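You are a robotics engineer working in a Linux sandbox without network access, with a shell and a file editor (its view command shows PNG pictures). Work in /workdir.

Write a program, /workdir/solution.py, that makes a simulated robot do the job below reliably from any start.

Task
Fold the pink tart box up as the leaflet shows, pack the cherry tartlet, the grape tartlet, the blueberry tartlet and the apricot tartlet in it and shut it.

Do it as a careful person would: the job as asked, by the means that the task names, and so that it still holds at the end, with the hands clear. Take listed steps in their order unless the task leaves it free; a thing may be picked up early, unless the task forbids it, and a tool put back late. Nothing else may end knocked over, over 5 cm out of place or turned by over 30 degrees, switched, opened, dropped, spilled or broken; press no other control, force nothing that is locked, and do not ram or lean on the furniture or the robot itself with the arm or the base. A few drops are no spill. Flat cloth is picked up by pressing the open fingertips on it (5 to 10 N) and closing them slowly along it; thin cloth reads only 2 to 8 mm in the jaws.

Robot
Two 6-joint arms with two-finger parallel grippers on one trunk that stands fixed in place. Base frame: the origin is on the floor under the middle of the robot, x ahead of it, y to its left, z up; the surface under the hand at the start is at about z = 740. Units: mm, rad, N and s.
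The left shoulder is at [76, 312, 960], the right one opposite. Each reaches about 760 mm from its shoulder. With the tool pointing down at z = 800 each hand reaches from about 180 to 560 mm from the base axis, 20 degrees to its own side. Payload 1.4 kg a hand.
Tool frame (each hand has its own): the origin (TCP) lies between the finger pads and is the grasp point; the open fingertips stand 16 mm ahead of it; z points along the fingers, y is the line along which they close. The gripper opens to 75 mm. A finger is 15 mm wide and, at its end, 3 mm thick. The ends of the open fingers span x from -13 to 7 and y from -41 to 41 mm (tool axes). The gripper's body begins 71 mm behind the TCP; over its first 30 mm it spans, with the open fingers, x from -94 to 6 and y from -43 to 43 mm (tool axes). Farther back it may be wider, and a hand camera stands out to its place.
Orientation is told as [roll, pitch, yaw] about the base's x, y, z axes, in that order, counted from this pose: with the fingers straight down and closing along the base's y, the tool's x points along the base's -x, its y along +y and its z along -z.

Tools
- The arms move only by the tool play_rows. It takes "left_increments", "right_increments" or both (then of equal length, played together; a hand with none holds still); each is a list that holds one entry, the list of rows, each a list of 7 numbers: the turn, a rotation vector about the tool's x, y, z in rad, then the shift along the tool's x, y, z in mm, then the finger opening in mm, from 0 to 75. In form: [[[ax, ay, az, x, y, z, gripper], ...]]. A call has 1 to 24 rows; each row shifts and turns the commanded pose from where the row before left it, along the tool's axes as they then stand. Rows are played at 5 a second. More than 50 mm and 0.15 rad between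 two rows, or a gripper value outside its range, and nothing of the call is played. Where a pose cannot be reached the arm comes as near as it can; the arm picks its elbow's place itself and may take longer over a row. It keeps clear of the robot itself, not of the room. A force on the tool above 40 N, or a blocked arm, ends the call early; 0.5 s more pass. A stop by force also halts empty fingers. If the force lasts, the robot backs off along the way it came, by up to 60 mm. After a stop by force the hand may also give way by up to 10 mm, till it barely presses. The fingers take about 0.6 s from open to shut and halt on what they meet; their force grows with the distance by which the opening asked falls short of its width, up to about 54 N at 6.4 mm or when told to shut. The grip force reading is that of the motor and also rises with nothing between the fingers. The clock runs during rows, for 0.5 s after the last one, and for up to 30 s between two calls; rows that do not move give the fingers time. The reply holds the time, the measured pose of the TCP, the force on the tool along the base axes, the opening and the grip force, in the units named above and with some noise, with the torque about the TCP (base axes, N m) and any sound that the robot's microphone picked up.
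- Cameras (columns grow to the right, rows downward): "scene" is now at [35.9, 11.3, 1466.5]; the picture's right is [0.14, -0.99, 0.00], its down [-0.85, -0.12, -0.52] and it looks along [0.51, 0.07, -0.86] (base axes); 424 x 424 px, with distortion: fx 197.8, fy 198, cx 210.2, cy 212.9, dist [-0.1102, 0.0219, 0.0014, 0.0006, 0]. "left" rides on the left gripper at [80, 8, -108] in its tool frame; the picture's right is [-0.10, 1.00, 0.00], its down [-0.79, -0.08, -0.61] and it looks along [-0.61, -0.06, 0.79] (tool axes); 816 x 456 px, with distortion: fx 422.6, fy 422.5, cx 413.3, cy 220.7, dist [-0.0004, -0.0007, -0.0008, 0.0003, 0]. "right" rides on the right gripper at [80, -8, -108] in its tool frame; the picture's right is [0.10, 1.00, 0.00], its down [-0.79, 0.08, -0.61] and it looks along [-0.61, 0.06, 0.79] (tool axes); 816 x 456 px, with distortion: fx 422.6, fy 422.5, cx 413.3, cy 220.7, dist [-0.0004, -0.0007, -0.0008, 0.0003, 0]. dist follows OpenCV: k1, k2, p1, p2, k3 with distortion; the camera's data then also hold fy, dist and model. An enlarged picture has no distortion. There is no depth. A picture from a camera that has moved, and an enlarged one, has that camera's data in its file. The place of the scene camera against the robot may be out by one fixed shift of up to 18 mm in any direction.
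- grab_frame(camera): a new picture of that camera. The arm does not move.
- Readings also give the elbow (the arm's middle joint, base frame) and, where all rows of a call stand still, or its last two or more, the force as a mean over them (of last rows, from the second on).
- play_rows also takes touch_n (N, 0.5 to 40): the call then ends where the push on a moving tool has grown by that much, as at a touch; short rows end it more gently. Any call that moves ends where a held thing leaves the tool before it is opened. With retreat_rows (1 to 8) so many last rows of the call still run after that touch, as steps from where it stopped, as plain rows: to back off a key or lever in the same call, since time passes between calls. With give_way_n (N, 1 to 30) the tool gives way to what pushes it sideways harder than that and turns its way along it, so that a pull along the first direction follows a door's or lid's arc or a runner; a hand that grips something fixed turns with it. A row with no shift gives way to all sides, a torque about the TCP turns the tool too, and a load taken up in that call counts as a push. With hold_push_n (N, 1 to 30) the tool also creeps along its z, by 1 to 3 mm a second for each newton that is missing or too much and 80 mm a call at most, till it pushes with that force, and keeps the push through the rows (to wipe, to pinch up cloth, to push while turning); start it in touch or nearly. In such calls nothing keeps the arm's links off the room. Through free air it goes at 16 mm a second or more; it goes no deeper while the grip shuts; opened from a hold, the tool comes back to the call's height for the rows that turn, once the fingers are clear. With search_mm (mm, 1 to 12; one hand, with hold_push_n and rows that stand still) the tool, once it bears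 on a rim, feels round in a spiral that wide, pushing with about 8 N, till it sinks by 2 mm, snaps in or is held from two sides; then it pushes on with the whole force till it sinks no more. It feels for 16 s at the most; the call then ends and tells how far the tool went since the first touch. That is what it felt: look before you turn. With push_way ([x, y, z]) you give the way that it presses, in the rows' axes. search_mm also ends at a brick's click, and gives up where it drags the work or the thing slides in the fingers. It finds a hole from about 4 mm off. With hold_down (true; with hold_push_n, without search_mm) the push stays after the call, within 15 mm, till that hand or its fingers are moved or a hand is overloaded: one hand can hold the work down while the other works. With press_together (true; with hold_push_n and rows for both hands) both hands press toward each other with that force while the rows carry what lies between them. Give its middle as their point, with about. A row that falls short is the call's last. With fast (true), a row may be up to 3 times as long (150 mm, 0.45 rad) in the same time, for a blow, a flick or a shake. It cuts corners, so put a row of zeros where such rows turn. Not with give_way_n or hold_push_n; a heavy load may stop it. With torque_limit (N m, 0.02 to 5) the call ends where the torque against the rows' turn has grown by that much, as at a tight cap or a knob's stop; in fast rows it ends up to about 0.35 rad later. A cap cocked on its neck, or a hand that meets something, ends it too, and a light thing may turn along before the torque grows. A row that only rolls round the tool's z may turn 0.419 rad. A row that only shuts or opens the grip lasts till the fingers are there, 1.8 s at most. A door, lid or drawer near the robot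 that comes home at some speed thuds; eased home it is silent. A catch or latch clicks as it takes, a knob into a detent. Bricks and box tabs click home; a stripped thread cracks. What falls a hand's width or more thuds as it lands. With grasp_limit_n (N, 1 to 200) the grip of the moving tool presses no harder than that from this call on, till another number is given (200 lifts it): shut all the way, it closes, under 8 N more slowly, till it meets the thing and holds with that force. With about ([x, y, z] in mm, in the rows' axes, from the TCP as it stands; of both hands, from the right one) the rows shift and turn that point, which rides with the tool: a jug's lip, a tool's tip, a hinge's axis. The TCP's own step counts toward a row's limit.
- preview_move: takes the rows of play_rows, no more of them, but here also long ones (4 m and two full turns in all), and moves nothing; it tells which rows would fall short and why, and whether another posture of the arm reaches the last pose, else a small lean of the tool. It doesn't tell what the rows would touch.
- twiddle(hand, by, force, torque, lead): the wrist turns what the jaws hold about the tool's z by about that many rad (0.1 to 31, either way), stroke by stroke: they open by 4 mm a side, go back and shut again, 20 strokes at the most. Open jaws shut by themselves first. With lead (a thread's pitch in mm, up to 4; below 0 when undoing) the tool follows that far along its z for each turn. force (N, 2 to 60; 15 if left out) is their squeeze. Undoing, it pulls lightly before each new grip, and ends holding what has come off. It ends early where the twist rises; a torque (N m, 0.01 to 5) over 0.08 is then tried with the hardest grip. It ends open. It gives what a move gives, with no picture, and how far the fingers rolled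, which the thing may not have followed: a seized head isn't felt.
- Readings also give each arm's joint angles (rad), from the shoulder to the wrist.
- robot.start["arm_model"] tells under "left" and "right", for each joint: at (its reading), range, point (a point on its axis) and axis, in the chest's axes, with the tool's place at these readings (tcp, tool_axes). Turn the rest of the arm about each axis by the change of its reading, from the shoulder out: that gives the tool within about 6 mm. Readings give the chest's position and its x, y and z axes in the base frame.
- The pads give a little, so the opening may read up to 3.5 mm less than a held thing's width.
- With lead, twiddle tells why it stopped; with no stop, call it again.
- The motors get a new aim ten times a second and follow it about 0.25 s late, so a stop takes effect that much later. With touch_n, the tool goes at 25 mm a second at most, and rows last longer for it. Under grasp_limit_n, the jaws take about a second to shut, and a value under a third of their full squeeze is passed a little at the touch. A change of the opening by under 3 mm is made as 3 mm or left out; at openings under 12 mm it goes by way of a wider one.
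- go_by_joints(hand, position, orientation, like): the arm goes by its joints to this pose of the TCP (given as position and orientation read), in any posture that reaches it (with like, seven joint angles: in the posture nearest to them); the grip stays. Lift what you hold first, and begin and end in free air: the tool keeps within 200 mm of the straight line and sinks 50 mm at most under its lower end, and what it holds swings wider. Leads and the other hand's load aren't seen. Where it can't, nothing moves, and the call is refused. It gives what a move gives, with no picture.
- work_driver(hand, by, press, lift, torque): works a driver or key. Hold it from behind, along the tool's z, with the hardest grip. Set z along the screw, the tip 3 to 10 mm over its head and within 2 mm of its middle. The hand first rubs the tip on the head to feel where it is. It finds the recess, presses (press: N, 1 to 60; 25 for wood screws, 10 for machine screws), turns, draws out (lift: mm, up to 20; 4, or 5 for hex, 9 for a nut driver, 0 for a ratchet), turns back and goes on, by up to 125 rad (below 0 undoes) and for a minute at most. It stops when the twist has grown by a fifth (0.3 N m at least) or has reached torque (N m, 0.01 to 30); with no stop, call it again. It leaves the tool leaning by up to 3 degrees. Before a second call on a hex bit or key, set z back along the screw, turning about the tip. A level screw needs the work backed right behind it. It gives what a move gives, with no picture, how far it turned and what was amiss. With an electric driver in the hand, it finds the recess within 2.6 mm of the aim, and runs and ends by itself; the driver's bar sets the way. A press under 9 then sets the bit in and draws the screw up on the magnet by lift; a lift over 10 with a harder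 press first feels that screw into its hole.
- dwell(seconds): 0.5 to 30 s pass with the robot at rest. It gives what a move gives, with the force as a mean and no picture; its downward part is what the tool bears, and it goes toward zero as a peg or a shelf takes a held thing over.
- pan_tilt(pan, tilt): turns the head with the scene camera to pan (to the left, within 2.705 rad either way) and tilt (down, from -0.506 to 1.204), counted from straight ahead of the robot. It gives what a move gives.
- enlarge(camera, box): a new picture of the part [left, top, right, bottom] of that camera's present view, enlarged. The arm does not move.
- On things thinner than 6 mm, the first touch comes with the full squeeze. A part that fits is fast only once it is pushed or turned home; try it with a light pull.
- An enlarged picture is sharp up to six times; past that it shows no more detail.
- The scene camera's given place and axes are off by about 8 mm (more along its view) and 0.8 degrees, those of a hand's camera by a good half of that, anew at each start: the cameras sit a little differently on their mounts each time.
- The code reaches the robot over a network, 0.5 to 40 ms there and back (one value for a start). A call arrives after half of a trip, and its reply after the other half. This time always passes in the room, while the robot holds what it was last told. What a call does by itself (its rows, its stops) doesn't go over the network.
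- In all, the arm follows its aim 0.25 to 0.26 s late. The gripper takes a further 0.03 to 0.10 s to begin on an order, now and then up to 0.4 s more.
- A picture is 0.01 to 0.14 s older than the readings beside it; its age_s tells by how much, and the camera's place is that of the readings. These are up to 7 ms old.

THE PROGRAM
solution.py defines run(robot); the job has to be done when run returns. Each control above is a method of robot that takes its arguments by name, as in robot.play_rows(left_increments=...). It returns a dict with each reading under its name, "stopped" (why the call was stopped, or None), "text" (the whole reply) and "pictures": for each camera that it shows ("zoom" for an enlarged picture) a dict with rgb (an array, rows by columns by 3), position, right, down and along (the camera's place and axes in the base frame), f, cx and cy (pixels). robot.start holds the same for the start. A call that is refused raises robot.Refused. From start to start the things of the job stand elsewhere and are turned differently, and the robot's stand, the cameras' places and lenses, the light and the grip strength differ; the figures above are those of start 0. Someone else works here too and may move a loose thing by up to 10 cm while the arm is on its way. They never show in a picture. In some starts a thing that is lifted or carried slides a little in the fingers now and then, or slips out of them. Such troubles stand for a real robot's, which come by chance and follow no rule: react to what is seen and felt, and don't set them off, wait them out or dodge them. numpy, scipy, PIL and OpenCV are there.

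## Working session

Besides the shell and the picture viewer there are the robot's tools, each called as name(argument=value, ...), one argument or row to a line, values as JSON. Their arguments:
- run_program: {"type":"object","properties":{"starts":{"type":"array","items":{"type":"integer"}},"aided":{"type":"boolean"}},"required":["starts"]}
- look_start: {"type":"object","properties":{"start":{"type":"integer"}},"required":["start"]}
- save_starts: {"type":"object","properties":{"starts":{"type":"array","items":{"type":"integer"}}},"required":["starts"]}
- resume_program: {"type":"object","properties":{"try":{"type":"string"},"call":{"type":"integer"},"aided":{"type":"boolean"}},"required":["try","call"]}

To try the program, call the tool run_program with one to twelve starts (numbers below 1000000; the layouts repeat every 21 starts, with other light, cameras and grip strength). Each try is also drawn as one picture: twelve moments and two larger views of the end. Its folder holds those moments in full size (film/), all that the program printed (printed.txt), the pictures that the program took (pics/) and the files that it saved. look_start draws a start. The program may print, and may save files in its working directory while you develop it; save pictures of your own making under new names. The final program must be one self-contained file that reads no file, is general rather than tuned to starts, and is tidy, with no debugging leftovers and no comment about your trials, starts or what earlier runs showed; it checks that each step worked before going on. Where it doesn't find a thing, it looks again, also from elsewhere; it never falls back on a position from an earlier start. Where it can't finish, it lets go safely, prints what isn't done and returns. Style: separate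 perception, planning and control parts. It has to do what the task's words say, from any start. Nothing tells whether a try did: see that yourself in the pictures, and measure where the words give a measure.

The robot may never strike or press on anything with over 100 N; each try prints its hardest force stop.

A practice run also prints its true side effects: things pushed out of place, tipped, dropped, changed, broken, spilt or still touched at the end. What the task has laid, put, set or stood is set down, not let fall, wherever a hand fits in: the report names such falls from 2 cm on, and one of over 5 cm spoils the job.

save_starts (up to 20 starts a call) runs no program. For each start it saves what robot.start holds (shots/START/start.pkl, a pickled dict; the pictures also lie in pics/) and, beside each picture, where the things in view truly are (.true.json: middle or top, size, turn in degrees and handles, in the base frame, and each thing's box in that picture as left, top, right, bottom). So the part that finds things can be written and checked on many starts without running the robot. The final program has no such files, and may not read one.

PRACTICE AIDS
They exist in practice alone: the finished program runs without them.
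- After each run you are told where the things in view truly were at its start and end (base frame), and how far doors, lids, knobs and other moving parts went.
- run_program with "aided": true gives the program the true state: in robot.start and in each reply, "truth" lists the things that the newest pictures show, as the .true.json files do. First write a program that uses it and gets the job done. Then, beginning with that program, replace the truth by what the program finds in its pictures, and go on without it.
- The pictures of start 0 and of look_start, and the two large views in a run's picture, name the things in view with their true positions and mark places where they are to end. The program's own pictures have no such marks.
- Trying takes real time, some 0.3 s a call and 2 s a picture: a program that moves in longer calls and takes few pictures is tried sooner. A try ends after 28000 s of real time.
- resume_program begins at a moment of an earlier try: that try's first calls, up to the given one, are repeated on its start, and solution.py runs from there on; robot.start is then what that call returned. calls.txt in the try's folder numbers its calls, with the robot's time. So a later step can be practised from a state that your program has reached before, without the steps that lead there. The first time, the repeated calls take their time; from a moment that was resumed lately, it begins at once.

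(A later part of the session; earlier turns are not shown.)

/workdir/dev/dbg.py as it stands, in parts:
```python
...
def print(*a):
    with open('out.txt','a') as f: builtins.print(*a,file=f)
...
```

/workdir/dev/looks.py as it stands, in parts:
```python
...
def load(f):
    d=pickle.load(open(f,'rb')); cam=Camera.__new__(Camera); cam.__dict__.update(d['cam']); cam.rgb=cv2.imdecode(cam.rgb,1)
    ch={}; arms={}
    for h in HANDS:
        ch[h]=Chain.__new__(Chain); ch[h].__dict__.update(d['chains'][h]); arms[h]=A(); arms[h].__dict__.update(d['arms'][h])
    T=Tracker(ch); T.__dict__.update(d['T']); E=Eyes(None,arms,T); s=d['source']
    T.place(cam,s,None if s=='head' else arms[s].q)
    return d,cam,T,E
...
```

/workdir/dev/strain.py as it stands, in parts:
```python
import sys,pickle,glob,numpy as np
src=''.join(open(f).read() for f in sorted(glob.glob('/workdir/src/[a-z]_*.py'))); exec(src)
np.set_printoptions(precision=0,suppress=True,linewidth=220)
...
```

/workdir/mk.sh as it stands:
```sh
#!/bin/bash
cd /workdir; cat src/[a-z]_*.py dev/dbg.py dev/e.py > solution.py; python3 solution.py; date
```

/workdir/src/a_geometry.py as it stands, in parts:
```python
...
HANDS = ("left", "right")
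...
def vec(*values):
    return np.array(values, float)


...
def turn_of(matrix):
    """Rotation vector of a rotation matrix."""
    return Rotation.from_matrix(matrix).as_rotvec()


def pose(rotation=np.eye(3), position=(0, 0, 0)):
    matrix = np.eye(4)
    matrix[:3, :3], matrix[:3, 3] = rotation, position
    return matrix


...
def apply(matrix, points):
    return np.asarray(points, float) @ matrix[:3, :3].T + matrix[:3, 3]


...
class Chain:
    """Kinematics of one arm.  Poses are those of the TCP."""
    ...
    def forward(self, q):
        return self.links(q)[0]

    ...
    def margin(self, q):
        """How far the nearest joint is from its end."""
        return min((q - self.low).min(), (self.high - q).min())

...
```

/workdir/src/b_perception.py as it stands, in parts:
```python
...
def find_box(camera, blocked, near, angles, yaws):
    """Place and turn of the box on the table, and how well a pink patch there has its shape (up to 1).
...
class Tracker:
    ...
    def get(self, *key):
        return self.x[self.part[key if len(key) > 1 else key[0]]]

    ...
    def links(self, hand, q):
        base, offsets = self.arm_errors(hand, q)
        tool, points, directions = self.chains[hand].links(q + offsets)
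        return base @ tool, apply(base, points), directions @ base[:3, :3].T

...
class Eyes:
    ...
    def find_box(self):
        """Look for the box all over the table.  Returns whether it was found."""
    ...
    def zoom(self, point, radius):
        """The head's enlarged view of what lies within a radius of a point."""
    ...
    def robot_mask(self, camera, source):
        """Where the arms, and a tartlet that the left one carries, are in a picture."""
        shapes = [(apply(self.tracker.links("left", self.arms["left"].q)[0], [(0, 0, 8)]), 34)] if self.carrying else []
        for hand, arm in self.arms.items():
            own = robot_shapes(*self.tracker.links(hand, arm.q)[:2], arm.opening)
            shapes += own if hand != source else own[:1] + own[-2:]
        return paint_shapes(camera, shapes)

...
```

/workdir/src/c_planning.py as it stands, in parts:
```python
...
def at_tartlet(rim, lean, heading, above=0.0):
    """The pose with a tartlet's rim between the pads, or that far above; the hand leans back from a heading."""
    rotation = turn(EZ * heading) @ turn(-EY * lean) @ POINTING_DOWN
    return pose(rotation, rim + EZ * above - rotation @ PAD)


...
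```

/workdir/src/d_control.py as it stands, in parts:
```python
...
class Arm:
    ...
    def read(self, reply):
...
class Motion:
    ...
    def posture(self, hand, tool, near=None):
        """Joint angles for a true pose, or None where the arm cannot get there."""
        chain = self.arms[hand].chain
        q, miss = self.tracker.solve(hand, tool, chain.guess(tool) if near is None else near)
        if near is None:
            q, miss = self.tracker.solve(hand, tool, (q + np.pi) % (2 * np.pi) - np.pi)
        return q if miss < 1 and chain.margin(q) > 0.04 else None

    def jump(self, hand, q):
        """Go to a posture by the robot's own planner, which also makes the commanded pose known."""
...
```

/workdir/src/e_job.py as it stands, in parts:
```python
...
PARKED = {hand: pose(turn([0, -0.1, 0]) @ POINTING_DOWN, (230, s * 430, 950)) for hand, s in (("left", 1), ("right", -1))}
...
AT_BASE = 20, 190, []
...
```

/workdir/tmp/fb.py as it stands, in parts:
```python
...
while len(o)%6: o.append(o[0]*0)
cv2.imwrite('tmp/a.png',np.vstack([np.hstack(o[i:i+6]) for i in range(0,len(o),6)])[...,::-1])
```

```bash
cd /workdir && cat dev/dry.py; python3 - <<'E'
import json,glob
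for s in range(20):
    f=sorted(glob.glob(f'shots/{s}/pics/*scene.true.json'))
    T=json.load(open(f[0])); T=T if isinstance(T,list) else T.get('things',T)
    print(s,[(t['name'][0],int(t['centre'][0]),int(t['centre'][1])) for t in T if 'tartlet' in t['name'] and 'board' not in t['name']])
E
sed -n 1,30p src/c_planning.py; grep -n "PLACES\|CARRIED\|^PAD\|RELEASED =" src/c_planning.py
```

```text
"""Kinematic dry run of solution.py: python3 dev/dry.py START"""
import sys,os,json,pickle,runpy,numpy as np
from scipy.spatial.transform import Rotation
def truth_of(n):
    t=json.load(open(f'/workdir/shots/{n}/pics/000_scene.true.json'))
    return t if isinstance(t,list) else [v for v in t.values() if isinstance(v,list)][0]
class Fake:
    class Refused(Exception): pass
    dry=True
    def __init__(s,n,G):
        s.G=G; s.start=pickle.load(open(f'/workdir/shots/{n}/start.pkl','rb')); s.start['truth']=truth_of(n); s.start['truth']+=[dict(name=v,now=0.) for v in ('pink tart box '+x for x in G['TN'].values()) if v not in [t['name'] for t in s.start['truth']]]
        s.ch={h:G['Chain'](s.start,h) for h in G['HANDS']}; s.q={h:c.zero.copy() for h,c in s.ch.items()}
        s.cmd={h:s.ch[h].forward(s.q[h]) for h in s.q}; s.op={h:75. for h in s.q}; s.qc=dict(s.q); s.t=0
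    def reply(s):
        r=dict(s.start); r['clock']=s.t
        for h in s.q:
            T=s.ch[h].forward(s.q[h]); r[h+'_position']=T[:3,3].tolist(); r[h+'_orientation']=Rotation.from_matrix(T[:3,:3]@s.G['POINTING_DOWN']).as_euler('xyz').tolist()
            r[h+'_joint angles']=np.insert(s.q[h],2,0).tolist(); r[h+'_opening']=s.op[h]
        r['pictures']=dict(r['pictures'],zoom=r['pictures']['scene']); r['stopped']=None; r['heard']='click'
        return r
    lim=200
    def play_rows(s,**k):
        s.lim=k.get('grasp_limit_n',s.lim)
        for h in s.q:
            rows=k.get(h+'_increments')
            if rows:
                assert 1<=len(rows[0])<=24
                for row in rows[0]:
                    assert np.linalg.norm(row[:3])<=0.15 and np.linalg.norm(row[3:6])<=50 and 0<=row[6]<=75,row
                    s.cmd[h]=s.cmd[h]@s.G['pose'](s.G['turn'](row[:3]),row[3:6]); s.qc[h]=s.ch[h].solve(s.cmd[h],np.maximum(s.qc[h],[-9,-9,0.3,-9,-9,-9]))[0]; s.q[h]=np.clip(s.q[h],s.qc[h]-[0.005,0.019,0.008,0.012,0.0145,0.012],s.qc[h]+[0.005,0.025,0.018,0.014,0.0145,0.012]); s.op[h]=max(row[6],{20:40,3.5:45}.get(s.lim,0))
                n=len(rows[0])
        s.t+=0.5+0.2*n
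        return s.reply()
    def low(s,tool,op,mg):
        G=s.G
        if 'pts' not in s.__dict__: s.pts=np.vstack([[(x,y,z) for x in np.linspace(-94,6,5) for y in (-43,43) for z in range(-131,-70,10)],[(x,y,z) for x in (60,102) for y in (-31,31) for z in (-95,-125)]]); s.lows={}
        P=G['apply'](tool,np.vstack([s.pts,G['finger_points'](op)[::4]])); import traceback
        who=[f.name for f in traceback.extract_stack()]; who='/'.join(w for w in who[who.index('exp')+1:-2] if w not in('move','follow','<listcomp>'))
        s.__dict__.setdefault('mg',{}); s.mg[who]=min(s.mg.get(who,9),mg)
        for lim in (0,40):
            z=P[P[:,1]>lim,2].min(initial=999)-740; s.lows[who,lim]=min(s.lows.get((who,lim),999),z)
    def go_by_joints(s,hand,position,orientation,like):
        s.qc[hand]=s.q[hand]=np.delete(like,2); s.cmd[hand]=s.ch[hand].forward(s.q[hand]); s.t+=3; return s.reply()
    def __getattr__(s,n): return lambda **k: s.reply()
if __name__=='__main__':
    os.makedirs('/workdir/tmp/dry',exist_ok=True); os.chdir('/workdir/tmp/dry')
    G=runpy.run_path('/workdir/solution.py')
    for n in sys.argv[1:]:
        if os.path.exists('out.txt'): os.remove('out.txt')
        F=Fake(int(n),G); b=[t for t in F.start['truth'] if t['name']=='pink tart box'][0]['centre']; G['run'].__globals__['find_box']=lambda *c:([397,-188,0],1)
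        try: G['run'](F); print(n,'ok',round(F.t),'s; lowest over y>0/35:',*(f'{k[0]} {v:.0f}/{F.lows[k[0],40]:.0f}' for k,v in F.lows.items() if k[1]==0 and v<45),'\n margins',*(f'{k} {v:.2f}' for k,v in F.mg.items() if v<0.15))
        except G['Failed'] as e:
            import traceback; print(n,'FAILED',e,[f.lineno for f in traceback.extract_tb(e.__traceback__)], traceback.extract_tb(e.__traceback__)[2].line[:150])
0 [('c', 362, 165), ('g', 415, 98), ('b', 440, 228), ('a', 494, 160)]
1 [('c', 558, 253), ('g', 478, 283), ('b', 523, 160), ('a', 442, 190)]
2 [('c', 446, 250), ('g', 370, 292), ('b', 398, 163), ('a', 323, 204)]
3 [('c', 357, 312), ('g', 281, 271), ('b', 405, 224), ('a', 329, 183)]
4 [('c', 407, 191), ('g', 332, 232), ('b', 359, 103), ('a', 284, 145)]
5 [('c', 388, 201), ('g', 318, 150), ('b', 446, 119), ('a', 376, 69)]
6 [('c', 359, 411), ('g', 311, 340), ('b', 442, 356), ('a', 394, 284)]
7 [('c', 369, 180), ('g', 383, 265), ('b', 270, 197), ('a', 285, 282)]
8 [('c', 449, 229), ('g', 380, 280), ('b', 390, 149), ('a', 321, 200)]
9 [('c', 421, 183), ('g', 473, 251), ('b', 342, 244), ('a', 394, 312)]
10 [('c', 483, 240), ('g', 397, 231), ('b', 493, 140), ('a', 407, 131)]
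11 [('c', 347, 256), ('g', 270, 295), ('b', 301, 167), ('a', 225, 206)]
12 [('c', 628, 162), ('g', 619, 248), ('b', 528, 151), ('a', 519, 237)]
13 [('c', 547, 182), ('g', 532, 267), ('b', 448, 164), ('a', 433, 249)]
14 [('c', 373, 181), ('g', 290, 205), ('b', 345, 85), ('a', 262, 109)]
15 [('c', 494, 230), ('g', 421, 276), ('b', 440, 146), ('a', 367, 192)]
16 [('c', 506, 201), ('g', 493, 286), ('b', 408, 186), ('a', 394, 271)]
17 [('c', 458, 164), ('g', 452, 249), ('b', 358, 157), ('a', 352, 242)]
18 [('c', 408, 332), ('g', 399, 246), ('b', 507, 321), ('a', 498, 236)]
19 [('c', 291, 106), ('g', 374, 82), ('b', 320, 202), ('a', 403, 177)]


# ======================================================================================
# Planning
# ======================================================================================

CREASE_STRENGTH = 1.2e-3
WIDEST = 75.0
LEVEL, SLIDING = -0.03, 0.92


class Step:
    """A waypoint: the tool's true pose, the opening, the force to push with, and the speed (mm/s) to get there."""

    def __init__(self, tool, opening=None, push=(0, 0, 0), speed=100.0, rows=1, point=TIP, twist=(0, 0, 0)):
        self.tool, self.opening, self.speed, self.rows, self.point = tool, opening, speed, rows, point
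        self.push = np.r_[push, twist + cross(tool[:3, :3] @ (point - TIP), vec(*push)) / 1000]


def pointing(frame, place, z, x, point=TIP):
    """The pose that has a point of the tool at a place, with the tool's axes as given, all in a frame."""
    rotation = axes(z, x)
    return frame @ pose(rotation, np.asarray(place, float) - rotation @ point)


def rest_after(bend):
    """The angle to which a crease springs back from a bend."""
    return 0.6 * max(bend - 0.3, 0.0)


275:PLACES = ((29, 29), (-35, 28), (-30, -35), (35, -37))
276:PAD = vec(-3, 0, 2)
277:RELEASED, CARRIED, GENTLE = 58.0, 65.0, 3.5
```

```bash
cd /workdir && cp dev/e.py dev/e_main.py && cat > dev/e.py <<'E'
def exp(J,n):
    M,E,R=J.motion,J.eyes,J.R
    for hand in HANDS: M.jump(hand,M.posture(hand,PARKED[hand]))
    J.find_box(AT_BASE)
    Z=[]
    for c,r in (((430,240),300),((330,170),170),((530,170),170),((330,350),170),((530,350),170)):
        cam=E.zoom(vec(*c,770),r); Z.append((c,r,dict(cam.__dict__),E.robot_mask(cam,'head')))
    pickle.dump((Z,R.truth),open('zooms.pkl','wb'))
    rng=np.random.default_rng(int(R.start['left_position'][0]*10)); out=[]; arm=J.arms['left']; P=arm.chain.forward(arm.command)
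    while len(out)<150:
        x,y,lean,hd,up=rng.uniform(170,340),rng.uniform(20,450),rng.uniform(0,0.6),rng.uniform(-2.4,1.4),rng.choice([0,30,60])
        tool=at_tartlet(vec(x,y,771),lean,hd,up); q=M.posture('left',tool)
        if q is None or arm.chain.margin(q)<0.08: continue
        rows=[]; A=P
        for B in (pose(tool[:3,:3],(400,300,850)),arm.chain.forward(q)):
            D=np.linalg.inv(A)@B; rows.append([*turn_of(D[:3,:3]).tolist(),*D[:3,3].tolist(),75.]); A=B
        r=R.r.preview_move(left_increments=[rows]); out.append((x,y,lean,hd,up,q,r['text']))
    pickle.dump(out,open('prev.pkl','wb'))
E
./mk.sh
```

```text
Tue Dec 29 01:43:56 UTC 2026
```

run_program(
  starts=[4,7,11,12,14,19,25,30],
  aided=true,
)

```text
start 4: the program ran to its end; ended at 7 s after 161 calls; force stops 0; side effects: none; picture: runs/079_start4/film.png
truly, at the start (base frame, mm): pink tart box middle [410.0, -241.0, 742.0], turned 180.0 degrees; cherry tartlet middle [407.0, 191.0, 762.0], turned 151.0 degrees; pink tart box inside top [410.0, -243.0, 743.0], turned 180.0 degrees; grape tartlet middle [332.0, 232.0, 762.0], turned 174.0 degrees; blueberry tartlet middle [359.0, 103.0, 762.0], turned -163.0 degrees; apricot tartlet middle [284.0, 145.0, 762.0], turned -140.0 degrees; pastry board middle [345.0, 168.0, 746.0], turned 151.0 degrees; pink tart box right front ear middle [304.0, -129.0, 741.0], turned to 0.0 degrees (shut 90.0, open 0.0); pink tart box right side middle [304.0, -241.0, 742.0], turned to -0.0 degrees (shut 90.0, open 0.0); pink tart box front wall middle [410.0, -130.0, 741.0], turned to 0.0 degrees (shut 90.0, open 0.0); pink tart box wall top middle [410.0, -102.0, 741.0], turned to -0.0 degrees (shut 90.0, open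 0.0); pink tart box inner wall middle [410.0, -75.0, 741.0], turned to -0.0 degrees (shut 90.0, open 0.0); pink tart box right back ear middle [304.0, -352.0, 742.0], turned to -0.0 degrees (shut 90.0, open 0.0); pink tart box left front ear middle [516.0, -129.0, 741.0], turned to 0.0 degrees (shut 90.0, open 0.0); pink tart box back wall middle [410.0, -353.0, 742.0], turned to -0.0 degrees (shut 90.0, open 0.0); pink tart box left side middle [516.0, -242.0, 742.0], turned to -0.0 degrees (shut 90.0, open 0.0)
truly, at the end (base frame, mm): pink tart box middle [410.0, -241.0, 742.0], turned 180.0 degrees; cherry tartlet middle [407.0, 191.0, 762.0], turned 151.0 degrees; pink tart box inside top [410.0, -243.0, 743.0], turned 180.0 degrees; grape tartlet middle [332.0, 232.0, 762.0], turned 174.0 degrees; blueberry tartlet middle [359.0, 103.0, 762.0], turned -163.0 degrees; apricot tartlet middle [284.0, 145.0, 762.0], turned -140.0 degrees; pink tart box right lid wing middle [314.0, -462.0, 741.0], turned to 0.0 degrees (shut 90.0, open 0.0); pink tart box right back ear middle [304.0, -352.0, 742.0], turned to -0.0 degrees (shut 90.0, open 0.0); pink tart box lid middle [410.0, -459.0, 741.0], turned to 0.0 degrees (shut 90.0, open 0.0); pink tart box back wall middle [410.0, -353.0, 742.0], turned to -0.0 degrees (shut 90.0, open 0.0); pink tart box right side middle [304.0, -241.0, 742.0], turned to -0.0 degrees (shut 90.0, open 0.0); pink tart box lid flap middle [410.0, -560.0, 741.0], turned to 0.0 degrees (shut 90.0, open 0.0); pink tart box left lid wing middle [506.0, -462.0, 741.0], turned to 0.0 degrees (shut 90.0, open 0.0); pastry board middle [345.0, 168.0, 746.0], turned 151.0 degrees; pink tart box left back ear middle [516.0, -352.0, 742.0],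 turned to -0.0 degrees (shut 90.0, open 0.0); pink tart box right front ear middle [304.0, -129.0, 741.0], turned to 0.0 degrees (shut 90.0, open 0.0)
truly, parts that move: pink tart box right front ear turns from 90 (shut) to 0 (open) degrees: 0 at the start, 0 to 0 on the way, 0 at the end; pink tart box right side turns from 90 (shut) to 0 (open) degrees: -0 at the start, -0 to -0 on the way, -0 at the end; pink tart box front wall turns from 90 (shut) to 0 (open) degrees: 0 at the start, 0 to 0 on the way, 0 at the end; pink tart box wall top turns from 90 (shut) to 0 (open) degrees: -0 at the start, -0 to -0 on the way, -0 at the end; pink tart box inner wall turns from 90 (shut) to 0 (open) degrees: -0 at the start, -0 to -0 on the way, -0 at the end; pink tart box right back ear turns from 90 (shut) to 0 (open) degrees: -0 at the start, -0 to -0 on the way, -0 at the end; pink tart box left front ear turns from 90 (shut) to 0 (open) degrees: 0 at the start, 0 to 0 on the way, 0 at the end; pink tart box back wall turns from 90 (shut) to 0 (open) degrees: -0 at the start, -0 to -0 on the way, -0 at the end

start 7: the program ran to its end; ended at 8 s after 161 calls; force stops 0; side effects: none; picture: runs/079_start7/film.png
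truly, at the start (base frame, mm): pink tart box middle [360.0, -191.0, 742.0], turned 180.0 degrees; cherry tartlet middle [369.0, 180.0, 762.0], turned 80.0 degrees; pink tart box inside top [360.0, -193.0, 743.0], turned 180.0 degrees; grape tartlet middle [383.0, 265.0, 762.0], turned 103.0 degrees; blueberry tartlet middle [270.0, 197.0, 762.0], turned 126.0 degrees; apricot tartlet middle [285.0, 282.0, 762.0], turned 149.0 degrees; pink tart box front wall middle [360.0, -80.0, 741.0], turned to 0.0 degrees (shut 90.0, open 0.0); pink tart box wall top middle [360.0, -52.0, 741.0], turned to -0.0 degrees (shut 90.0, open 0.0); pink tart box inner wall middle [360.0, -25.0, 741.0], turned to -0.0 degrees (shut 90.0, open 0.0); pink tart box right front ear middle [254.0, -79.0, 741.0], turned to 0.0 degrees (shut 90.0, open 0.0); pastry board middle [327.0, 231.0, 746.0], turned 80.0 degrees; pink tart box right side middle [254.0, -191.0, 742.0], turned to -0.0 degrees (shut 90.0, open 0.0); pink tart box left front ear middle [466.0, -79.0, 741.0], turned to 0.0 degrees (shut 90.0, open 0.0); pink tart box left side middle [466.0, -191.0, 742.0], turned to -0.0 degrees (shut 90.0, open 0.0); pink tart box back wall middle [360.0, -303.0, 742.0], turned to -0.0 degrees (shut 90.0, open 0.0); pink tart box right back ear middle [254.0, -302.0, 742.0], turned to -0.0 degrees (shut 90.0, open 0.0)
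truly, at the end (base frame, mm): pink tart box middle [360.0, -191.0, 742.0], turned 180.0 degrees; cherry tartlet middle [369.0, 180.0, 762.0], turned 80.0 degrees; pink tart box inside top [360.0, -193.0, 743.0], turned 180.0 degrees; grape tartlet middle [383.0, 265.0, 762.0], turned 103.0 degrees; blueberry tartlet middle [270.0, 197.0, 762.0], turned 126.0 degrees; apricot tartlet middle [285.0, 282.0, 762.0], turned 149.0 degrees; pink tart box right lid wing middle [264.0, -412.0, 741.0], turned to 0.0 degrees (shut 90.0, open 0.0); pink tart box right back ear middle [254.0, -302.0, 742.0], turned to -0.0 degrees (shut 90.0, open 0.0); pink tart box lid middle [360.0, -409.0, 741.0], turned to 0.0 degrees (shut 90.0, open 0.0); pink tart box lid flap middle [360.0, -510.0, 741.0], turned to 0.0 degrees (shut 90.0, open 0.0); pink tart box back wall middle [360.0, -303.0, 742.0], turned to -0.0 degrees (shut 90.0, open 0.0); pastry board middle [327.0, 231.0, 746.0], turned 80.0 degrees; pink tart box left lid wing middle [456.0, -412.0, 741.0], turned to 0.0 degrees (shut 90.0, open 0.0); pink tart box right side middle [254.0, -191.0, 742.0], turned to -0.0 degrees (shut 90.0, open 0.0); pink tart box left back ear middle [466.0, -302.0, 742.0], turned to -0.0 degrees (shut 90.0, open 0.0); pink tart box left side middle [466.0, -191.0, 742.0], turned to -0.0 degrees (shut 90.0, open 0.0)
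truly, parts that move: pink tart box front wall turns from 90 (shut) to 0 (open) degrees: 0 at the start, 0 to 0 on the way, 0 at the end; pink tart box wall top turns from 90 (shut) to 0 (open) degrees: -0 at the start, -0 to -0 on the way, -0 at the end; pink tart box inner wall turns from 90 (shut) to 0 (open) degrees: -0 at the start, -0 to -0 on the way, -0 at the end; pink tart box right front ear turns from 90 (shut) to 0 (open) degrees: 0 at the start, 0 to 0 on the way, 0 at the end; pink tart box right side turns from 90 (shut) to 0 (open) degrees: -0 at the start, -0 to -0 on the way, -0 at the end; pink tart box left front ear turns from 90 (shut) to 0 (open) degrees: 0 at the start, 0 to 0 on the way, 0 at the end; pink tart box left side turns from 90 (shut) to 0 (open) degrees: -0 at the start, -0 to -0 on the way, -0 at the end; pink tart box back wall turns from 90 (shut) to 0 (open) degrees: -0 at the start, -0 to -0 on the way, -0 at the end

start 11: the program ran to its end; ended at 5 s after 161 calls; force stops 0; side effects: none; picture: runs/079_start11/film.png
truly, at the start (base frame, mm): pink tart box middle [360.0, -191.0, 742.0], turned 180.0 degrees; cherry tartlet middle [347.0, 256.0, 762.0], turned 153.0 degrees; pink tart box inside top [360.0, -193.0, 743.0], turned 180.0 degrees; grape tartlet middle [270.0, 295.0, 762.0], turned 176.0 degrees; blueberry tartlet middle [301.0, 167.0, 762.0], turned -161.0 degrees; apricot tartlet middle [225.0, 206.0, 762.0], turned -138.0 degrees; pink tart box front wall middle [360.0, -80.0, 741.0], turned to 0.0 degrees (shut 90.0, open 0.0); pastry board middle [286.0, 231.0, 746.0], turned 153.0 degrees; pink tart box wall top middle [360.0, -52.0, 741.0], turned to -0.0 degrees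 (shut 90.0, open 0.0); pink tart box right front ear middle [254.0, -79.0, 741.0], turned to 0.0 degrees (shut 90.0, open 0.0); pink tart box inner wall middle [360.0, -25.0, 741.0], turned to -0.0 degrees (shut 90.0, open 0.0); pink tart box right side middle [254.0, -191.0, 742.0], turned to -0.0 degrees (shut 90.0, open 0.0); pink tart box left front ear middle [466.0, -79.0, 741.0], turned to 0.0 degrees (shut 90.0, open 0.0); pink tart box left side middle [466.0, -191.0, 742.0], turned to -0.0 degrees (shut 90.0, open 0.0); pink tart box back wall middle [360.0, -303.0, 742.0], turned to -0.0 degrees (shut 90.0, open 0.0); pink tart box right back ear middle [254.0, -302.0, 742.0], turned to -0.0 degrees (shut 90.0, open 0.0)
truly, at the end (base frame, mm): pink tart box middle [360.0, -191.0, 742.0], turned 180.0 degrees; cherry tartlet middle [347.0, 256.0, 762.0], turned 153.0 degrees; pink tart box inside top [360.0, -193.0, 743.0], turned 180.0 degrees; grape tartlet middle [270.0, 295.0, 762.0], turned 176.0 degrees; blueberry tartlet middle [301.0, 167.0, 762.0], turned -161.0 degrees; apricot tartlet middle [225.0, 206.0, 762.0], turned -138.0 degrees; pink tart box right lid wing middle [264.0, -412.0, 741.0], turned to 0.0 degrees (shut 90.0, open 0.0); pink tart box right back ear middle [254.0, -302.0, 742.0], turned to -0.0 degrees (shut 90.0, open 0.0); pink tart box lid middle [360.0, -409.0, 741.0], turned to 0.0 degrees (shut 90.0, open 0.0); pink tart box lid flap middle [360.0, -510.0, 741.0], turned to 0.0 degrees (shut 90.0, open 0.0); pink tart box back wall middle [360.0, -303.0, 742.0], turned to -0.0 degrees (shut 90.0, open 0.0); pastry board middle [286.0, 231.0, 746.0], turned 153.0 degrees; pink tart box left lid wing middle [456.0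, -412.0, 741.0], turned to 0.0 degrees (shut 90.0, open 0.0); pink tart box right side middle [254.0, -191.0, 742.0], turned to -0.0 degrees (shut 90.0, open 0.0); pink tart box left back ear middle [466.0, -302.0, 742.0], turned to -0.0 degrees (shut 90.0, open 0.0); pink tart box left side middle [466.0, -191.0, 742.0], turned to -0.0 degrees (shut 90.0, open 0.0)
truly, parts that move: pink tart box front wall turns from 90 (shut) to 0 (open) degrees: 0 at the start, 0 to 0 on the way, 0 at the end; pink tart box wall top turns from 90 (shut) to 0 (open) degrees: -0 at the start, -0 to -0 on the way, -0 at the end; pink tart box right front ear turns from 90 (shut) to 0 (open) degrees: 0 at the start, 0 to 0 on the way, 0 at the end; pink tart box inner wall turns from 90 (shut) to 0 (open) degrees: -0 at the start, -0 to -0 on the way, -0 at the end; pink tart box right side turns from 90 (shut) to 0 (open) degrees: -0 at the start, -0 to -0 on the way, -0 at the end; pink tart box left front ear turns from 90 (shut) to 0 (open) degrees: 0 at the start, 0 to 0 on the way, 0 at the end; pink tart box left side turns from 90 (shut) to 0 (open) degrees: -0 at the start, -0 to -0 on the way, -0 at the end; pink tart box back wall turns from 90 (shut) to 0 (open) degrees: -0 at the start, -0 to -0 on the way, -0 at the end

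start 12: the program ran to its end; ended at 10 s after 161 calls; force stops 0; side effects: none; picture: runs/079_start12/film.png
truly, at the start (base frame, mm): pink tart box middle [510.0, -142.0, 742.0], turned 180.0 degrees; cherry tartlet middle [628.0, 162.0, 762.0], turned 96.0 degrees; pink tart box inside top [510.0, -143.0, 743.0], turned 180.0 degrees; grape tartlet middle [619.0, 248.0, 762.0], turned 119.0 degrees; blueberry tartlet middle [528.0, 151.0, 762.0], turned 142.0 degrees; apricot tartlet middle [519.0, 237.0, 762.0], turned 165.0 degrees; pink tart box right side middle [404.0, -141.0, 742.0], turned to -0.0 degrees (shut 90.0, open 0.0); pink tart box right front ear middle [404.0, -29.0, 741.0], turned to 0.0 degrees (shut 90.0, open 0.0); pink tart box right back ear middle [404.0, -252.0, 742.0], turned to -0.0 degrees (shut 90.0, open 0.0); pink tart box front wall middle [510.0, -30.0, 741.0], turned to 0.0 degrees (shut 90.0, open 0.0); pink tart box wall top middle [510.0, -2.0, 741.0], turned to -0.0 degrees (shut 90.0, open 0.0); pink tart box inner wall middle [510.0, 25.0, 741.0], turned to -0.0 degrees (shut 90.0, open 0.0); pink tart box back wall middle [510.0, -253.0, 742.0], turned to -0.0 degrees (shut 90.0, open 0.0); pink tart box right lid wing middle [414.0, -362.0, 741.0], turned to 0.0 degrees (shut 90.0, open 0.0); pink tart box left side middle [616.0, -142.0, 742.0], turned to -0.0 degrees (shut 90.0, open 0.0); pink tart box left front ear middle [616.0, -29.0, 741.0], turned to 0.0 degrees (shut 90.0, open 0.0)
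truly, at the end (base frame, mm): pink tart box middle [510.0, -142.0, 742.0], turned 180.0 degrees; cherry tartlet middle [628.0, 162.0, 762.0], turned 96.0 degrees; pink tart box inside top [510.0, -143.0, 743.0], turned 180.0 degrees; grape tartlet middle [619.0, 248.0, 762.0], turned 119.0 degrees; blueberry tartlet middle [528.0, 151.0, 762.0], turned 142.0 degrees; apricot tartlet middle [519.0, 237.0, 762.0], turned 165.0 degrees; pink tart box right lid wing middle [414.0, -362.0, 741.0], turned to 0.0 degrees (shut 90.0, open 0.0); pink tart box right back ear middle [404.0, -252.0, 742.0], turned to -0.0 degrees (shut 90.0, open 0.0); pink tart box lid flap middle [510.0, -460.0, 741.0], turned to 0.0 degrees (shut 90.0, open 0.0); pink tart box lid middle [510.0, -359.0, 741.0], turned to 0.0 degrees (shut 90.0, open 0.0); pink tart box back wall middle [510.0, -253.0, 742.0], turned to -0.0 degrees (shut 90.0, open 0.0); pink tart box right side middle [404.0, -141.0, 742.0], turned to -0.0 degrees (shut 90.0, open 0.0); pink tart box left lid wing middle [606.0, -362.0, 741.0], turned to 0.0 degrees (shut 90.0, open 0.0)
truly, parts that move: pink tart box right side turns from 90 (shut) to 0 (open) degrees: -0 at the start, -0 to -0 on the way, -0 at the end; pink tart box right front ear turns from 90 (shut) to 0 (open) degrees: 0 at the start, 0 to 0 on the way, 0 at the end; pink tart box right back ear turns from 90 (shut) to 0 (open) degrees: -0 at the start, -0 to -0 on the way, -0 at the end; pink tart box front wall turns from 90 (shut) to 0 (open) degrees: 0 at the start, 0 to 0 on the way, 0 at the end; pink tart box wall top turns from 90 (shut) to 0 (open) degrees: -0 at the start, -0 to -0 on the way, -0 at the end; pink tart box inner wall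 turns from 90 (shut) to 0 (open) degrees: -0 at the start, -0 to -0 on the way, -0 at the end; pink tart box back wall turns from 90 (shut) to 0 (open) degrees: -0 at the start, -0 to -0 on the way, -0 at the end; pink tart box right lid wing turns from 90 (shut) to 0 (open) degrees: 0 at the start, 0 to 0 on the way, 0 at the end

start 14: the program ran to its end; ended at 6 s after 161 calls; force stops 0; side effects: none; picture: runs/079_start14/film.png
truly, at the start (base frame, mm): pink tart box middle [410.0, -241.0, 742.0], turned 180.0 degrees; cherry tartlet middle [373.0, 181.0, 762.0], turned 164.0 degrees; pink tart box inside top [410.0, -243.0, 743.0], turned 180.0 degrees; grape tartlet middle [290.0, 205.0, 762.0], turned -173.0 degrees; blueberry tartlet middle [345.0, 85.0, 762.0], turned -150.0 degrees; apricot tartlet middle [262.0, 109.0, 762.0], turned -127.0 degrees; pastry board middle [317.0, 145.0, 746.0], turned 164.0 degrees; pink tart box right side middle [304.0, -241.0, 742.0], turned to -0.0 degrees (shut 90.0, open 0.0); pink tart box right front ear middle [304.0, -129.0, 741.0], turned to 0.0 degrees (shut 90.0, open 0.0); pink tart box front wall middle [410.0, -130.0, 741.0], turned to 0.0 degrees (shut 90.0, open 0.0); pink tart box wall top middle [410.0, -102.0, 741.0], turned to -0.0 degrees (shut 90.0, open 0.0); pink tart box inner wall middle [410.0, -75.0, 741.0], turned to -0.0 degrees (shut 90.0, open 0.0); pink tart box right back ear middle [304.0, -352.0, 742.0], turned to -0.0 degrees (shut 90.0, open 0.0); pink tart box back wall middle [410.0, -353.0, 742.0], turned to -0.0 degrees (shut 90.0, open 0.0); pink tart box left side middle [516.0, -242.0, 742.0], turned to -0.0 degrees (shut 90.0, open 0.0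); pink tart box left front ear middle [516.0, -129.0, 741.0], turned to 0.0 degrees (shut 90.0, open 0.0)
truly, at the end (base frame, mm): pink tart box middle [410.0, -241.0, 742.0], turned 180.0 degrees; cherry tartlet middle [373.0, 181.0, 762.0], turned 164.0 degrees; pink tart box inside top [410.0, -243.0, 743.0], turned 180.0 degrees; grape tartlet middle [290.0, 205.0, 762.0], turned -173.0 degrees; blueberry tartlet middle [345.0, 85.0, 762.0], turned -150.0 degrees; apricot tartlet middle [262.0, 109.0, 762.0], turned -127.0 degrees; pink tart box right lid wing middle [314.0, -462.0, 741.0], turned to 0.0 degrees (shut 90.0, open 0.0); pink tart box right back ear middle [304.0, -352.0, 742.0], turned to -0.0 degrees (shut 90.0, open 0.0); pink tart box lid middle [410.0, -459.0, 741.0], turned to 0.0 degrees (shut 90.0, open 0.0); pink tart box back wall middle [410.0, -353.0, 742.0], turned to -0.0 degrees (shut 90.0, open 0.0); pink tart box right side middle [304.0, -241.0, 742.0], turned to -0.0 degrees (shut 90.0, open 0.0); pink tart box lid flap middle [410.0, -560.0, 741.0], turned to 0.0 degrees (shut 90.0, open 0.0); pink tart box left lid wing middle [506.0, -462.0, 741.0], turned to 0.0 degrees (shut 90.0, open 0.0); pastry board middle [317.0, 145.0, 746.0], turned 164.0 degrees; pink tart box left back ear middle [516.0, -352.0, 742.0], turned to -0.0 degrees (shut 90.0, open 0.0); pink tart box right front ear middle [304.0, -129.0, 741.0], turned to 0.0 degrees (shut 90.0, open 0.0)
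truly, parts that move: pink tart box right side turns from 90 (shut) to 0 (open) degrees: -0 at the start, -0 to -0 on the way, -0 at the end; pink tart box right front ear turns from 90 (shut) to 0 (open) degrees: 0 at the start, 0 to 0 on the way, 0 at the end; pink tart box front wall turns from 90 (shut) to 0 (open) degrees: 0 at the start, 0 to 0 on the way, 0 at the end; pink tart box wall top turns from 90 (shut) to 0 (open) degrees: -0 at the start, -0 to -0 on the way, -0 at the end; pink tart box inner wall turns from 90 (shut) to 0 (open) degrees: -0 at the start, -0 to -0 on the way, -0 at the end; pink tart box right back ear turns from 90 (shut) to 0 (open) degrees: -0 at the start, -0 to -0 on the way, -0 at the end; pink tart box back wall turns from 90 (shut) to 0 (open) degrees: -0 at the start, -0 to -0 on the way, -0 at the end; pink tart box left side turns from 90 (shut) to 0 (open) degrees: -0 at the start, -0 to -0 on the way, -0 at the end

start 19: the program ran to its end; ended at 6 s after 161 calls; force stops 0; side effects: none; picture: runs/079_start19/film.png
truly, at the start (base frame, mm): pink tart box middle [460.0, -191.0, 742.0], turned 180.0 degrees; cherry tartlet middle [291.0, 106.0, 762.0], turned -17.0 degrees; pink tart box inside top [460.0, -193.0, 743.0], turned 180.0 degrees; grape tartlet middle [374.0, 82.0, 762.0], turned 6.0 degrees; blueberry tartlet middle [320.0, 202.0, 762.0], turned 29.0 degrees; apricot tartlet middle [403.0, 177.0, 762.0], turned 52.0 degrees; pink tart box right front ear middle [354.0, -79.0, 741.0], turned to 0.0 degrees (shut 90.0, open 0.0); pink tart box right side middle [354.0, -191.0, 742.0], turned to -0.0 degrees (shut 90.0, open 0.0); pastry board middle [347.0, 142.0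, 746.0], turned -17.0 degrees; pink tart box front wall middle [460.0, -80.0, 741.0], turned to 0.0 degrees (shut 90.0, open 0.0); pink tart box wall top middle [460.0, -52.0, 741.0], turned to -0.0 degrees (shut 90.0, open 0.0); pink tart box inner wall middle [460.0, -25.0, 741.0], turned to -0.0 degrees (shut 90.0, open 0.0); pink tart box right back ear middle [354.0, -302.0, 742.0], turned to -0.0 degrees (shut 90.0, open 0.0); pink tart box back wall middle [460.0, -303.0, 742.0], turned to -0.0 degrees (shut 90.0, open 0.0); pink tart box left front ear middle [566.0, -79.0, 741.0], turned to 0.0 degrees (shut 90.0, open 0.0); pink tart box left side middle [566.0, -192.0, 742.0], turned to -0.0 degrees (shut 90.0, open 0.0)
truly, at the end (base frame, mm): pink tart box middle [460.0, -191.0, 742.0], turned 180.0 degrees; cherry tartlet middle [291.0, 106.0, 762.0], turned -17.0 degrees; pink tart box inside top [460.0, -193.0, 743.0], turned 180.0 degrees; grape tartlet middle [374.0, 82.0, 762.0], turned 6.0 degrees; blueberry tartlet middle [320.0, 202.0, 762.0], turned 29.0 degrees; apricot tartlet middle [403.0, 177.0, 762.0], turned 52.0 degrees; pink tart box right lid wing middle [364.0, -412.0, 741.0], turned to 0.0 degrees (shut 90.0, open 0.0); pink tart box right back ear middle [354.0, -302.0, 742.0], turned to -0.0 degrees (shut 90.0, open 0.0); pink tart box lid middle [460.0, -409.0, 741.0], turned to 0.0 degrees (shut 90.0, open 0.0); pink tart box lid flap middle [460.0, -510.0, 741.0], turned to 0.0 degrees (shut 90.0, open 0.0); pink tart box back wall middle [460.0, -303.0, 742.0], turned to -0.0 degrees (shut 90.0, open 0.0); pink tart box right side middle [354.0, -191.0, 742.0], turned to -0.0 degrees (shut 90.0, open 0.0); pastry board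 middle [347.0, 142.0, 746.0], turned -17.0 degrees; pink tart box left lid wing middle [556.0, -412.0, 741.0], turned to 0.0 degrees (shut 90.0, open 0.0); pink tart box left back ear middle [566.0, -302.0, 742.0], turned to -0.0 degrees (shut 90.0, open 0.0); pink tart box right front ear middle [354.0, -79.0, 741.0], turned to 0.0 degrees (shut 90.0, open 0.0)
truly, parts that move: pink tart box right front ear turns from 90 (shut) to 0 (open) degrees: 0 at the start, 0 to 0 on the way, 0 at the end; pink tart box right side turns from 90 (shut) to 0 (open) degrees: -0 at the start, -0 to -0 on the way, -0 at the end; pink tart box front wall turns from 90 (shut) to 0 (open) degrees: 0 at the start, 0 to 0 on the way, 0 at the end; pink tart box wall top turns from 90 (shut) to 0 (open) degrees: -0 at the start, -0 to -0 on the way, -0 at the end; pink tart box inner wall turns from 90 (shut) to 0 (open) degrees: -0 at the start, -0 to -0 on the way, -0 at the end; pink tart box right back ear turns from 90 (shut) to 0 (open) degrees: -0 at the start, -0 to -0 on the way, -0 at the end; pink tart box back wall turns from 90 (shut) to 0 (open) degrees: -0 at the start, -0 to -0 on the way, -0 at the end; pink tart box left front ear turns from 90 (shut) to 0 (open) degrees: 0 at the start, 0 to 0 on the way, 0 at the end

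start 25: the program ran to its end; ended at 11 s after 161 calls; force stops 0; side effects: none; picture: runs/079_start25/film.png
truly, at the start (base frame, mm): pink tart box middle [410.0, -241.0, 742.0], turned 180.0 degrees; cherry tartlet middle [407.0, 191.0, 762.0], turned 151.0 degrees; pink tart box inside top [410.0, -243.0, 743.0], turned 180.0 degrees; grape tartlet middle [332.0, 232.0, 762.0], turned 174.0 degrees; blueberry tartlet middle [359.0, 103.0, 762.0], turned -163.0 degrees; apricot tartlet middle [284.0, 145.0, 762.0], turned -140.0 degrees; pastry board middle [345.0, 168.0, 746.0], turned 151.0 degrees; pink tart box right front ear middle [304.0, -129.0, 741.0], turned to 0.0 degrees (shut 90.0, open 0.0); pink tart box right side middle [304.0, -241.0, 742.0], turned to -0.0 degrees (shut 90.0, open 0.0); pink tart box front wall middle [410.0, -130.0, 741.0], turned to 0.0 degrees (shut 90.0, open 0.0); pink tart box wall top middle [410.0, -102.0, 741.0], turned to -0.0 degrees (shut 90.0, open 0.0); pink tart box inner wall middle [410.0, -75.0, 741.0], turned to -0.0 degrees (shut 90.0, open 0.0); pink tart box left front ear middle [516.0, -129.0, 741.0], turned to 0.0 degrees (shut 90.0, open 0.0); pink tart box right back ear middle [304.0, -352.0, 742.0], turned to -0.0 degrees (shut 90.0, open 0.0); pink tart box left side middle [516.0, -242.0, 742.0], turned to -0.0 degrees (shut 90.0, open 0.0); pink tart box back wall middle [410.0, -353.0, 742.0], turned to -0.0 degrees (shut 90.0, open 0.0)
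truly, at the end (base frame, mm): pink tart box middle [410.0, -241.0, 742.0], turned 180.0 degrees; cherry tartlet middle [407.0, 191.0, 762.0], turned 151.0 degrees; pink tart box inside top [410.0, -243.0, 743.0], turned 180.0 degrees; grape tartlet middle [332.0, 232.0, 762.0], turned 174.0 degrees; blueberry tartlet middle [359.0, 103.0, 762.0], turned -163.0 degrees; apricot tartlet middle [284.0, 145.0, 762.0], turned -140.0 degrees; pink tart box right lid wing middle [314.0, -462.0, 741.0], turned to 0.0 degrees (shut 90.0, open 0.0); pink tart box right back ear middle [304.0, -352.0, 742.0], turned to -0.0 degrees (shut 90.0, open 0.0); pink tart box lid middle [410.0, -459.0, 741.0], turned to 0.0 degrees (shut 90.0, open 0.0); pink tart box back wall middle [410.0, -353.0, 742.0], turned to -0.0 degrees (shut 90.0, open 0.0); pink tart box right side middle [304.0, -241.0, 742.0], turned to -0.0 degrees (shut 90.0, open 0.0); pink tart box lid flap middle [410.0, -560.0, 741.0], turned to 0.0 degrees (shut 90.0, open 0.0); pink tart box left lid wing middle [506.0, -462.0, 741.0], turned to 0.0 degrees (shut 90.0, open 0.0); pastry board middle [345.0, 168.0, 746.0], turned 151.0 degrees; pink tart box left back ear middle [516.0, -352.0, 742.0], turned to -0.0 degrees (shut 90.0, open 0.0); pink tart box right front ear middle [304.0, -129.0, 741.0], turned to 0.0 degrees (shut 90.0, open 0.0)
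truly, parts that move: pink tart box right front ear turns from 90 (shut) to 0 (open) degrees: 0 at the start, 0 to 0 on the way, 0 at the end; pink tart box right side turns from 90 (shut) to 0 (open) degrees: -0 at the start, -0 to -0 on the way, -0 at the end; pink tart box front wall turns from 90 (shut) to 0 (open) degrees: 0 at the start, 0 to 0 on the way, 0 at the end; pink tart box wall top turns from 90 (shut) to 0 (open) degrees: -0 at the start, -0 to -0 on the way, -0 at the end; pink tart box inner wall turns from 90 (shut) to 0 (open) degrees: -0 at the start, -0 to -0 on the way, -0 at the end; pink tart box left front ear turns from 90 (shut) to 0 (open) degrees: 0 at the start, 0 to 0 on the way, 0 at the end; pink tart box right back ear turns from 90 (shut) to 0 (open) degrees: -0 at the start, -0 to -0 on the way, -0 at the end; pink tart box left side turns from 90 (shut) to 0 (open) degrees: -0 at the start, -0 to -0 on the way, -0 at the end

start 30: the program ran to its end; ended at 6 s after 161 calls; force stops 0; side effects: none; picture: runs/079_start30/film.png
truly, at the start (base frame, mm): pink tart box middle [460.0, -91.0, 742.0], turned 180.0 degrees; cherry tartlet middle [421.0, 183.0, 762.0], turned 53.0 degrees; pink tart box inside top [460.0, -93.0, 743.0], turned 180.0 degrees; grape tartlet middle [473.0, 251.0, 762.0], turned 76.0 degrees; blueberry tartlet middle [342.0, 244.0, 762.0], turned 99.0 degrees; apricot tartlet middle [394.0, 312.0, 762.0], turned 122.0 degrees; pastry board middle [407.0, 248.0, 746.0], turned 53.0 degrees; pink tart box right side middle [354.0, -91.0, 742.0], turned to -0.0 degrees (shut 90.0, open 0.0); pink tart box inner wall middle [460.0, 75.0, 741.0], turned to -0.0 degrees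 (shut 90.0, open 0.0); pink tart box right front ear middle [354.0, 21.0, 741.0], turned to 0.0 degrees (shut 90.0, open 0.0); pink tart box wall top middle [460.0, 48.0, 741.0], turned to -0.0 degrees (shut 90.0, open 0.0); pink tart box right back ear middle [354.0, -202.0, 742.0], turned to -0.0 degrees (shut 90.0, open 0.0); pink tart box front wall middle [460.0, 20.0, 741.0], turned to 0.0 degrees (shut 90.0, open 0.0); pink tart box back wall middle [460.0, -203.0, 742.0], turned to -0.0 degrees (shut 90.0, open 0.0); pink tart box left front ear middle [566.0, 21.0, 741.0], turned to 0.0 degrees (shut 90.0, open 0.0); pink tart box right lid wing middle [364.0, -312.0, 741.0], turned to 0.0 degrees (shut 90.0, open 0.0)
truly, at the end (base frame, mm): pink tart box middle [460.0, -91.0, 742.0], turned 180.0 degrees; cherry tartlet middle [421.0, 183.0, 762.0], turned 53.0 degrees; pink tart box inside top [460.0, -93.0, 743.0], turned 180.0 degrees; grape tartlet middle [473.0, 251.0, 762.0], turned 76.0 degrees; blueberry tartlet middle [342.0, 244.0, 762.0], turned 99.0 degrees; apricot tartlet middle [394.0, 312.0, 762.0], turned 122.0 degrees; pink tart box right lid wing middle [364.0, -312.0, 741.0], turned to 0.0 degrees (shut 90.0, open 0.0); pink tart box lid flap middle [460.0, -410.0, 741.0], turned to 0.0 degrees (shut 90.0, open 0.0); pastry board middle [407.0, 248.0, 746.0], turned 53.0 degrees; pink tart box lid middle [460.0, -309.0, 741.0], turned to 0.0 degrees (shut 90.0, open 0.0); pink tart box right back ear middle [354.0, -202.0, 742.0], turned to -0.0 degrees (shut 90.0, open 0.0); pink tart box back wall middle [460.0, -203.0, 742.0], turned to -0.0 degrees (shut 90.0, open 0.0); pink tart box left lid wing middle [556.0, -312.0, 741.0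], turned to 0.0 degrees (shut 90.0, open 0.0); pink tart box right side middle [354.0, -91.0, 742.0], turned to -0.0 degrees (shut 90.0, open 0.0)
truly, parts that move: pink tart box right side turns from 90 (shut) to 0 (open) degrees: -0 at the start, -0 to -0 on the way, -0 at the end; pink tart box inner wall turns from 90 (shut) to 0 (open) degrees: -0 at the start, -0 to -0 on the way, -0 at the end; pink tart box right front ear turns from 90 (shut) to 0 (open) degrees: 0 at the start, 0 to 0 on the way, 0 at the end; pink tart box wall top turns from 90 (shut) to 0 (open) degrees: -0 at the start, -0 to -0 on the way, -0 at the end; pink tart box right back ear turns from 90 (shut) to 0 (open) degrees: -0 at the start, -0 to -0 on the way, -0 at the end; pink tart box front wall turns from 90 (shut) to 0 (open) degrees: 0 at the start, 0 to 0 on the way, 0 at the end; pink tart box back wall turns from 90 (shut) to 0 (open) degrees: -0 at the start, -0 to -0 on the way, -0 at the end; pink tart box left front ear turns from 90 (shut) to 0 (open) degrees: 0 at the start, 0 to 0 on the way, 0 at the end
```

```bash
cd /workdir && cp dev/e_main.py dev/e.py && python3 - <<'E'
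import pickle,glob,re,collections,numpy as np
D=[]
for f in sorted(glob.glob('runs/079_*/prev.pkl')): D+=pickle.load(open(f,'rb'))
print(len(D)); print(D[0][-1][:600])
C=collections.Counter(re.sub(r'[-\d.]+','#',d[-1])[:200] for d in D)
for k,v in C.most_common(12): print(v,k)
E
```

```text
1200
left hand would fall short: row 2 (row 2: the arm would meet the robot's body; short by 63.0 mm and 0.0 rad; no clear posture reaches the last pose from here; it does with the tool turned by [-0.401, 0.332, 0.0] rad about the base axes)
770 every row is in reach
200 left hand would fall short: row # (row #: the arm would meet the robot's body; short by # mm and # rad; no clear posture reaches the last pose from here; it does with the tool turned by [#, #, #] rad 
158 left hand would fall short: row # (row #: the arm would meet the robot's body; short by # mm and # rad; no clear posture reaches the last pose from here)
26 left hand would fall short: row #, # (row #: joint # at its end (# is at the shoulder); short by # mm and # rad; another posture of the arm reaches the last pose)
19 left hand would fall short: row # (row #: joint # at its end (# is at the shoulder); short by # mm and # rad; another posture of the arm reaches the last pose)
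13 left hand would fall short: row #, # (row #: joint # at its end (# is at the shoulder); short by # mm and # rad; no clear posture reaches the last pose from here; it does with the tool turned by [#, #
13 left hand would fall short: row #, # (row #: joint # at its end (# is at the shoulder); short by # mm and # rad; no clear posture reaches the last pose from here)
1 left hand would fall short: row # (row #: the arm would meet the robot's body; short by # mm and # rad; another posture of the arm reaches the last pose)
```

```bash
cd /workdir && cat > tmp/body.py <<'E'
import pickle,glob,re,numpy as np
src=''.join(open(f).read() for f in sorted(glob.glob('/workdir/src/[a-z]_*.py'))); exec(src)
np.set_printoptions(precision=2,suppress=True,linewidth=220)
D=[]
for f in sorted(glob.glob('runs/079_*/prev.pkl')):
    s=pickle.load(open(f'shots/{int(f.split("start")[1].split("/")[0])%21}/start.pkl','rb')); ch=Chain(s,'left')
    for d in pickle.load(open(f,'rb')):
        if 'joint' in d[-1]: continue
        T=at_tartlet(vec(d[0],d[1],771),d[2],d[3],d[4]); q=d[5]; _,pts,_=ch.links(q)
        m=re.search(r'short by ([\d.]+) mm',d[-1]); D.append((T,pts,'body' in d[-1],float(m.group(1)) if m else 0,d[:5],q))
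cam=np.array([(x,y,z) for x in (60,102) for y in (-15,31) for z in (-95,-125)])
X=np.array([[apply(T,cam)[:,0].min(),apply(T,[(-6,s*43,-101) for s in (1,-1)]+[(94,s*43,-101) for s in (1,-1)])[:,0].min(),pts[5][0],pts[4][0],pts[3][0],apply(T,[(-94,s*43,-101) for s in (1,-1)])[:,0].min(),T[1,3],pts[4][2],apply(T,cam)[apply(T,cam)[:,0].argmin(),2]] for T,pts,*_ in D]); Y=np.array([d[2] for d in D])
import matplotlib; matplotlib.use('Agg'); import matplotlib.pyplot as plt
fig,ax=plt.subplots(1,3,figsize=(16,5))
for a,(i,j) in zip(ax,((0,6),(0,3),(0,8))): a.scatter(X[:,i],X[:,j],c=np.where(Y,'r','g'),s=6); a.grid()
plt.tight_layout(); plt.savefig('tmp/a.png')
print(D[0][1])
E
python3 tmp/body.py
```

```text
Traceback (most recent call last):
  File "/workdir/tmp/body.py", line 13, in <module>
    import matplotlib; matplotlib.use('Agg'); import matplotlib.pyplot as plt
    ^^^^^^^^^^^^^^^^^
ModuleNotFoundError: No module named 'matplotlib'
```

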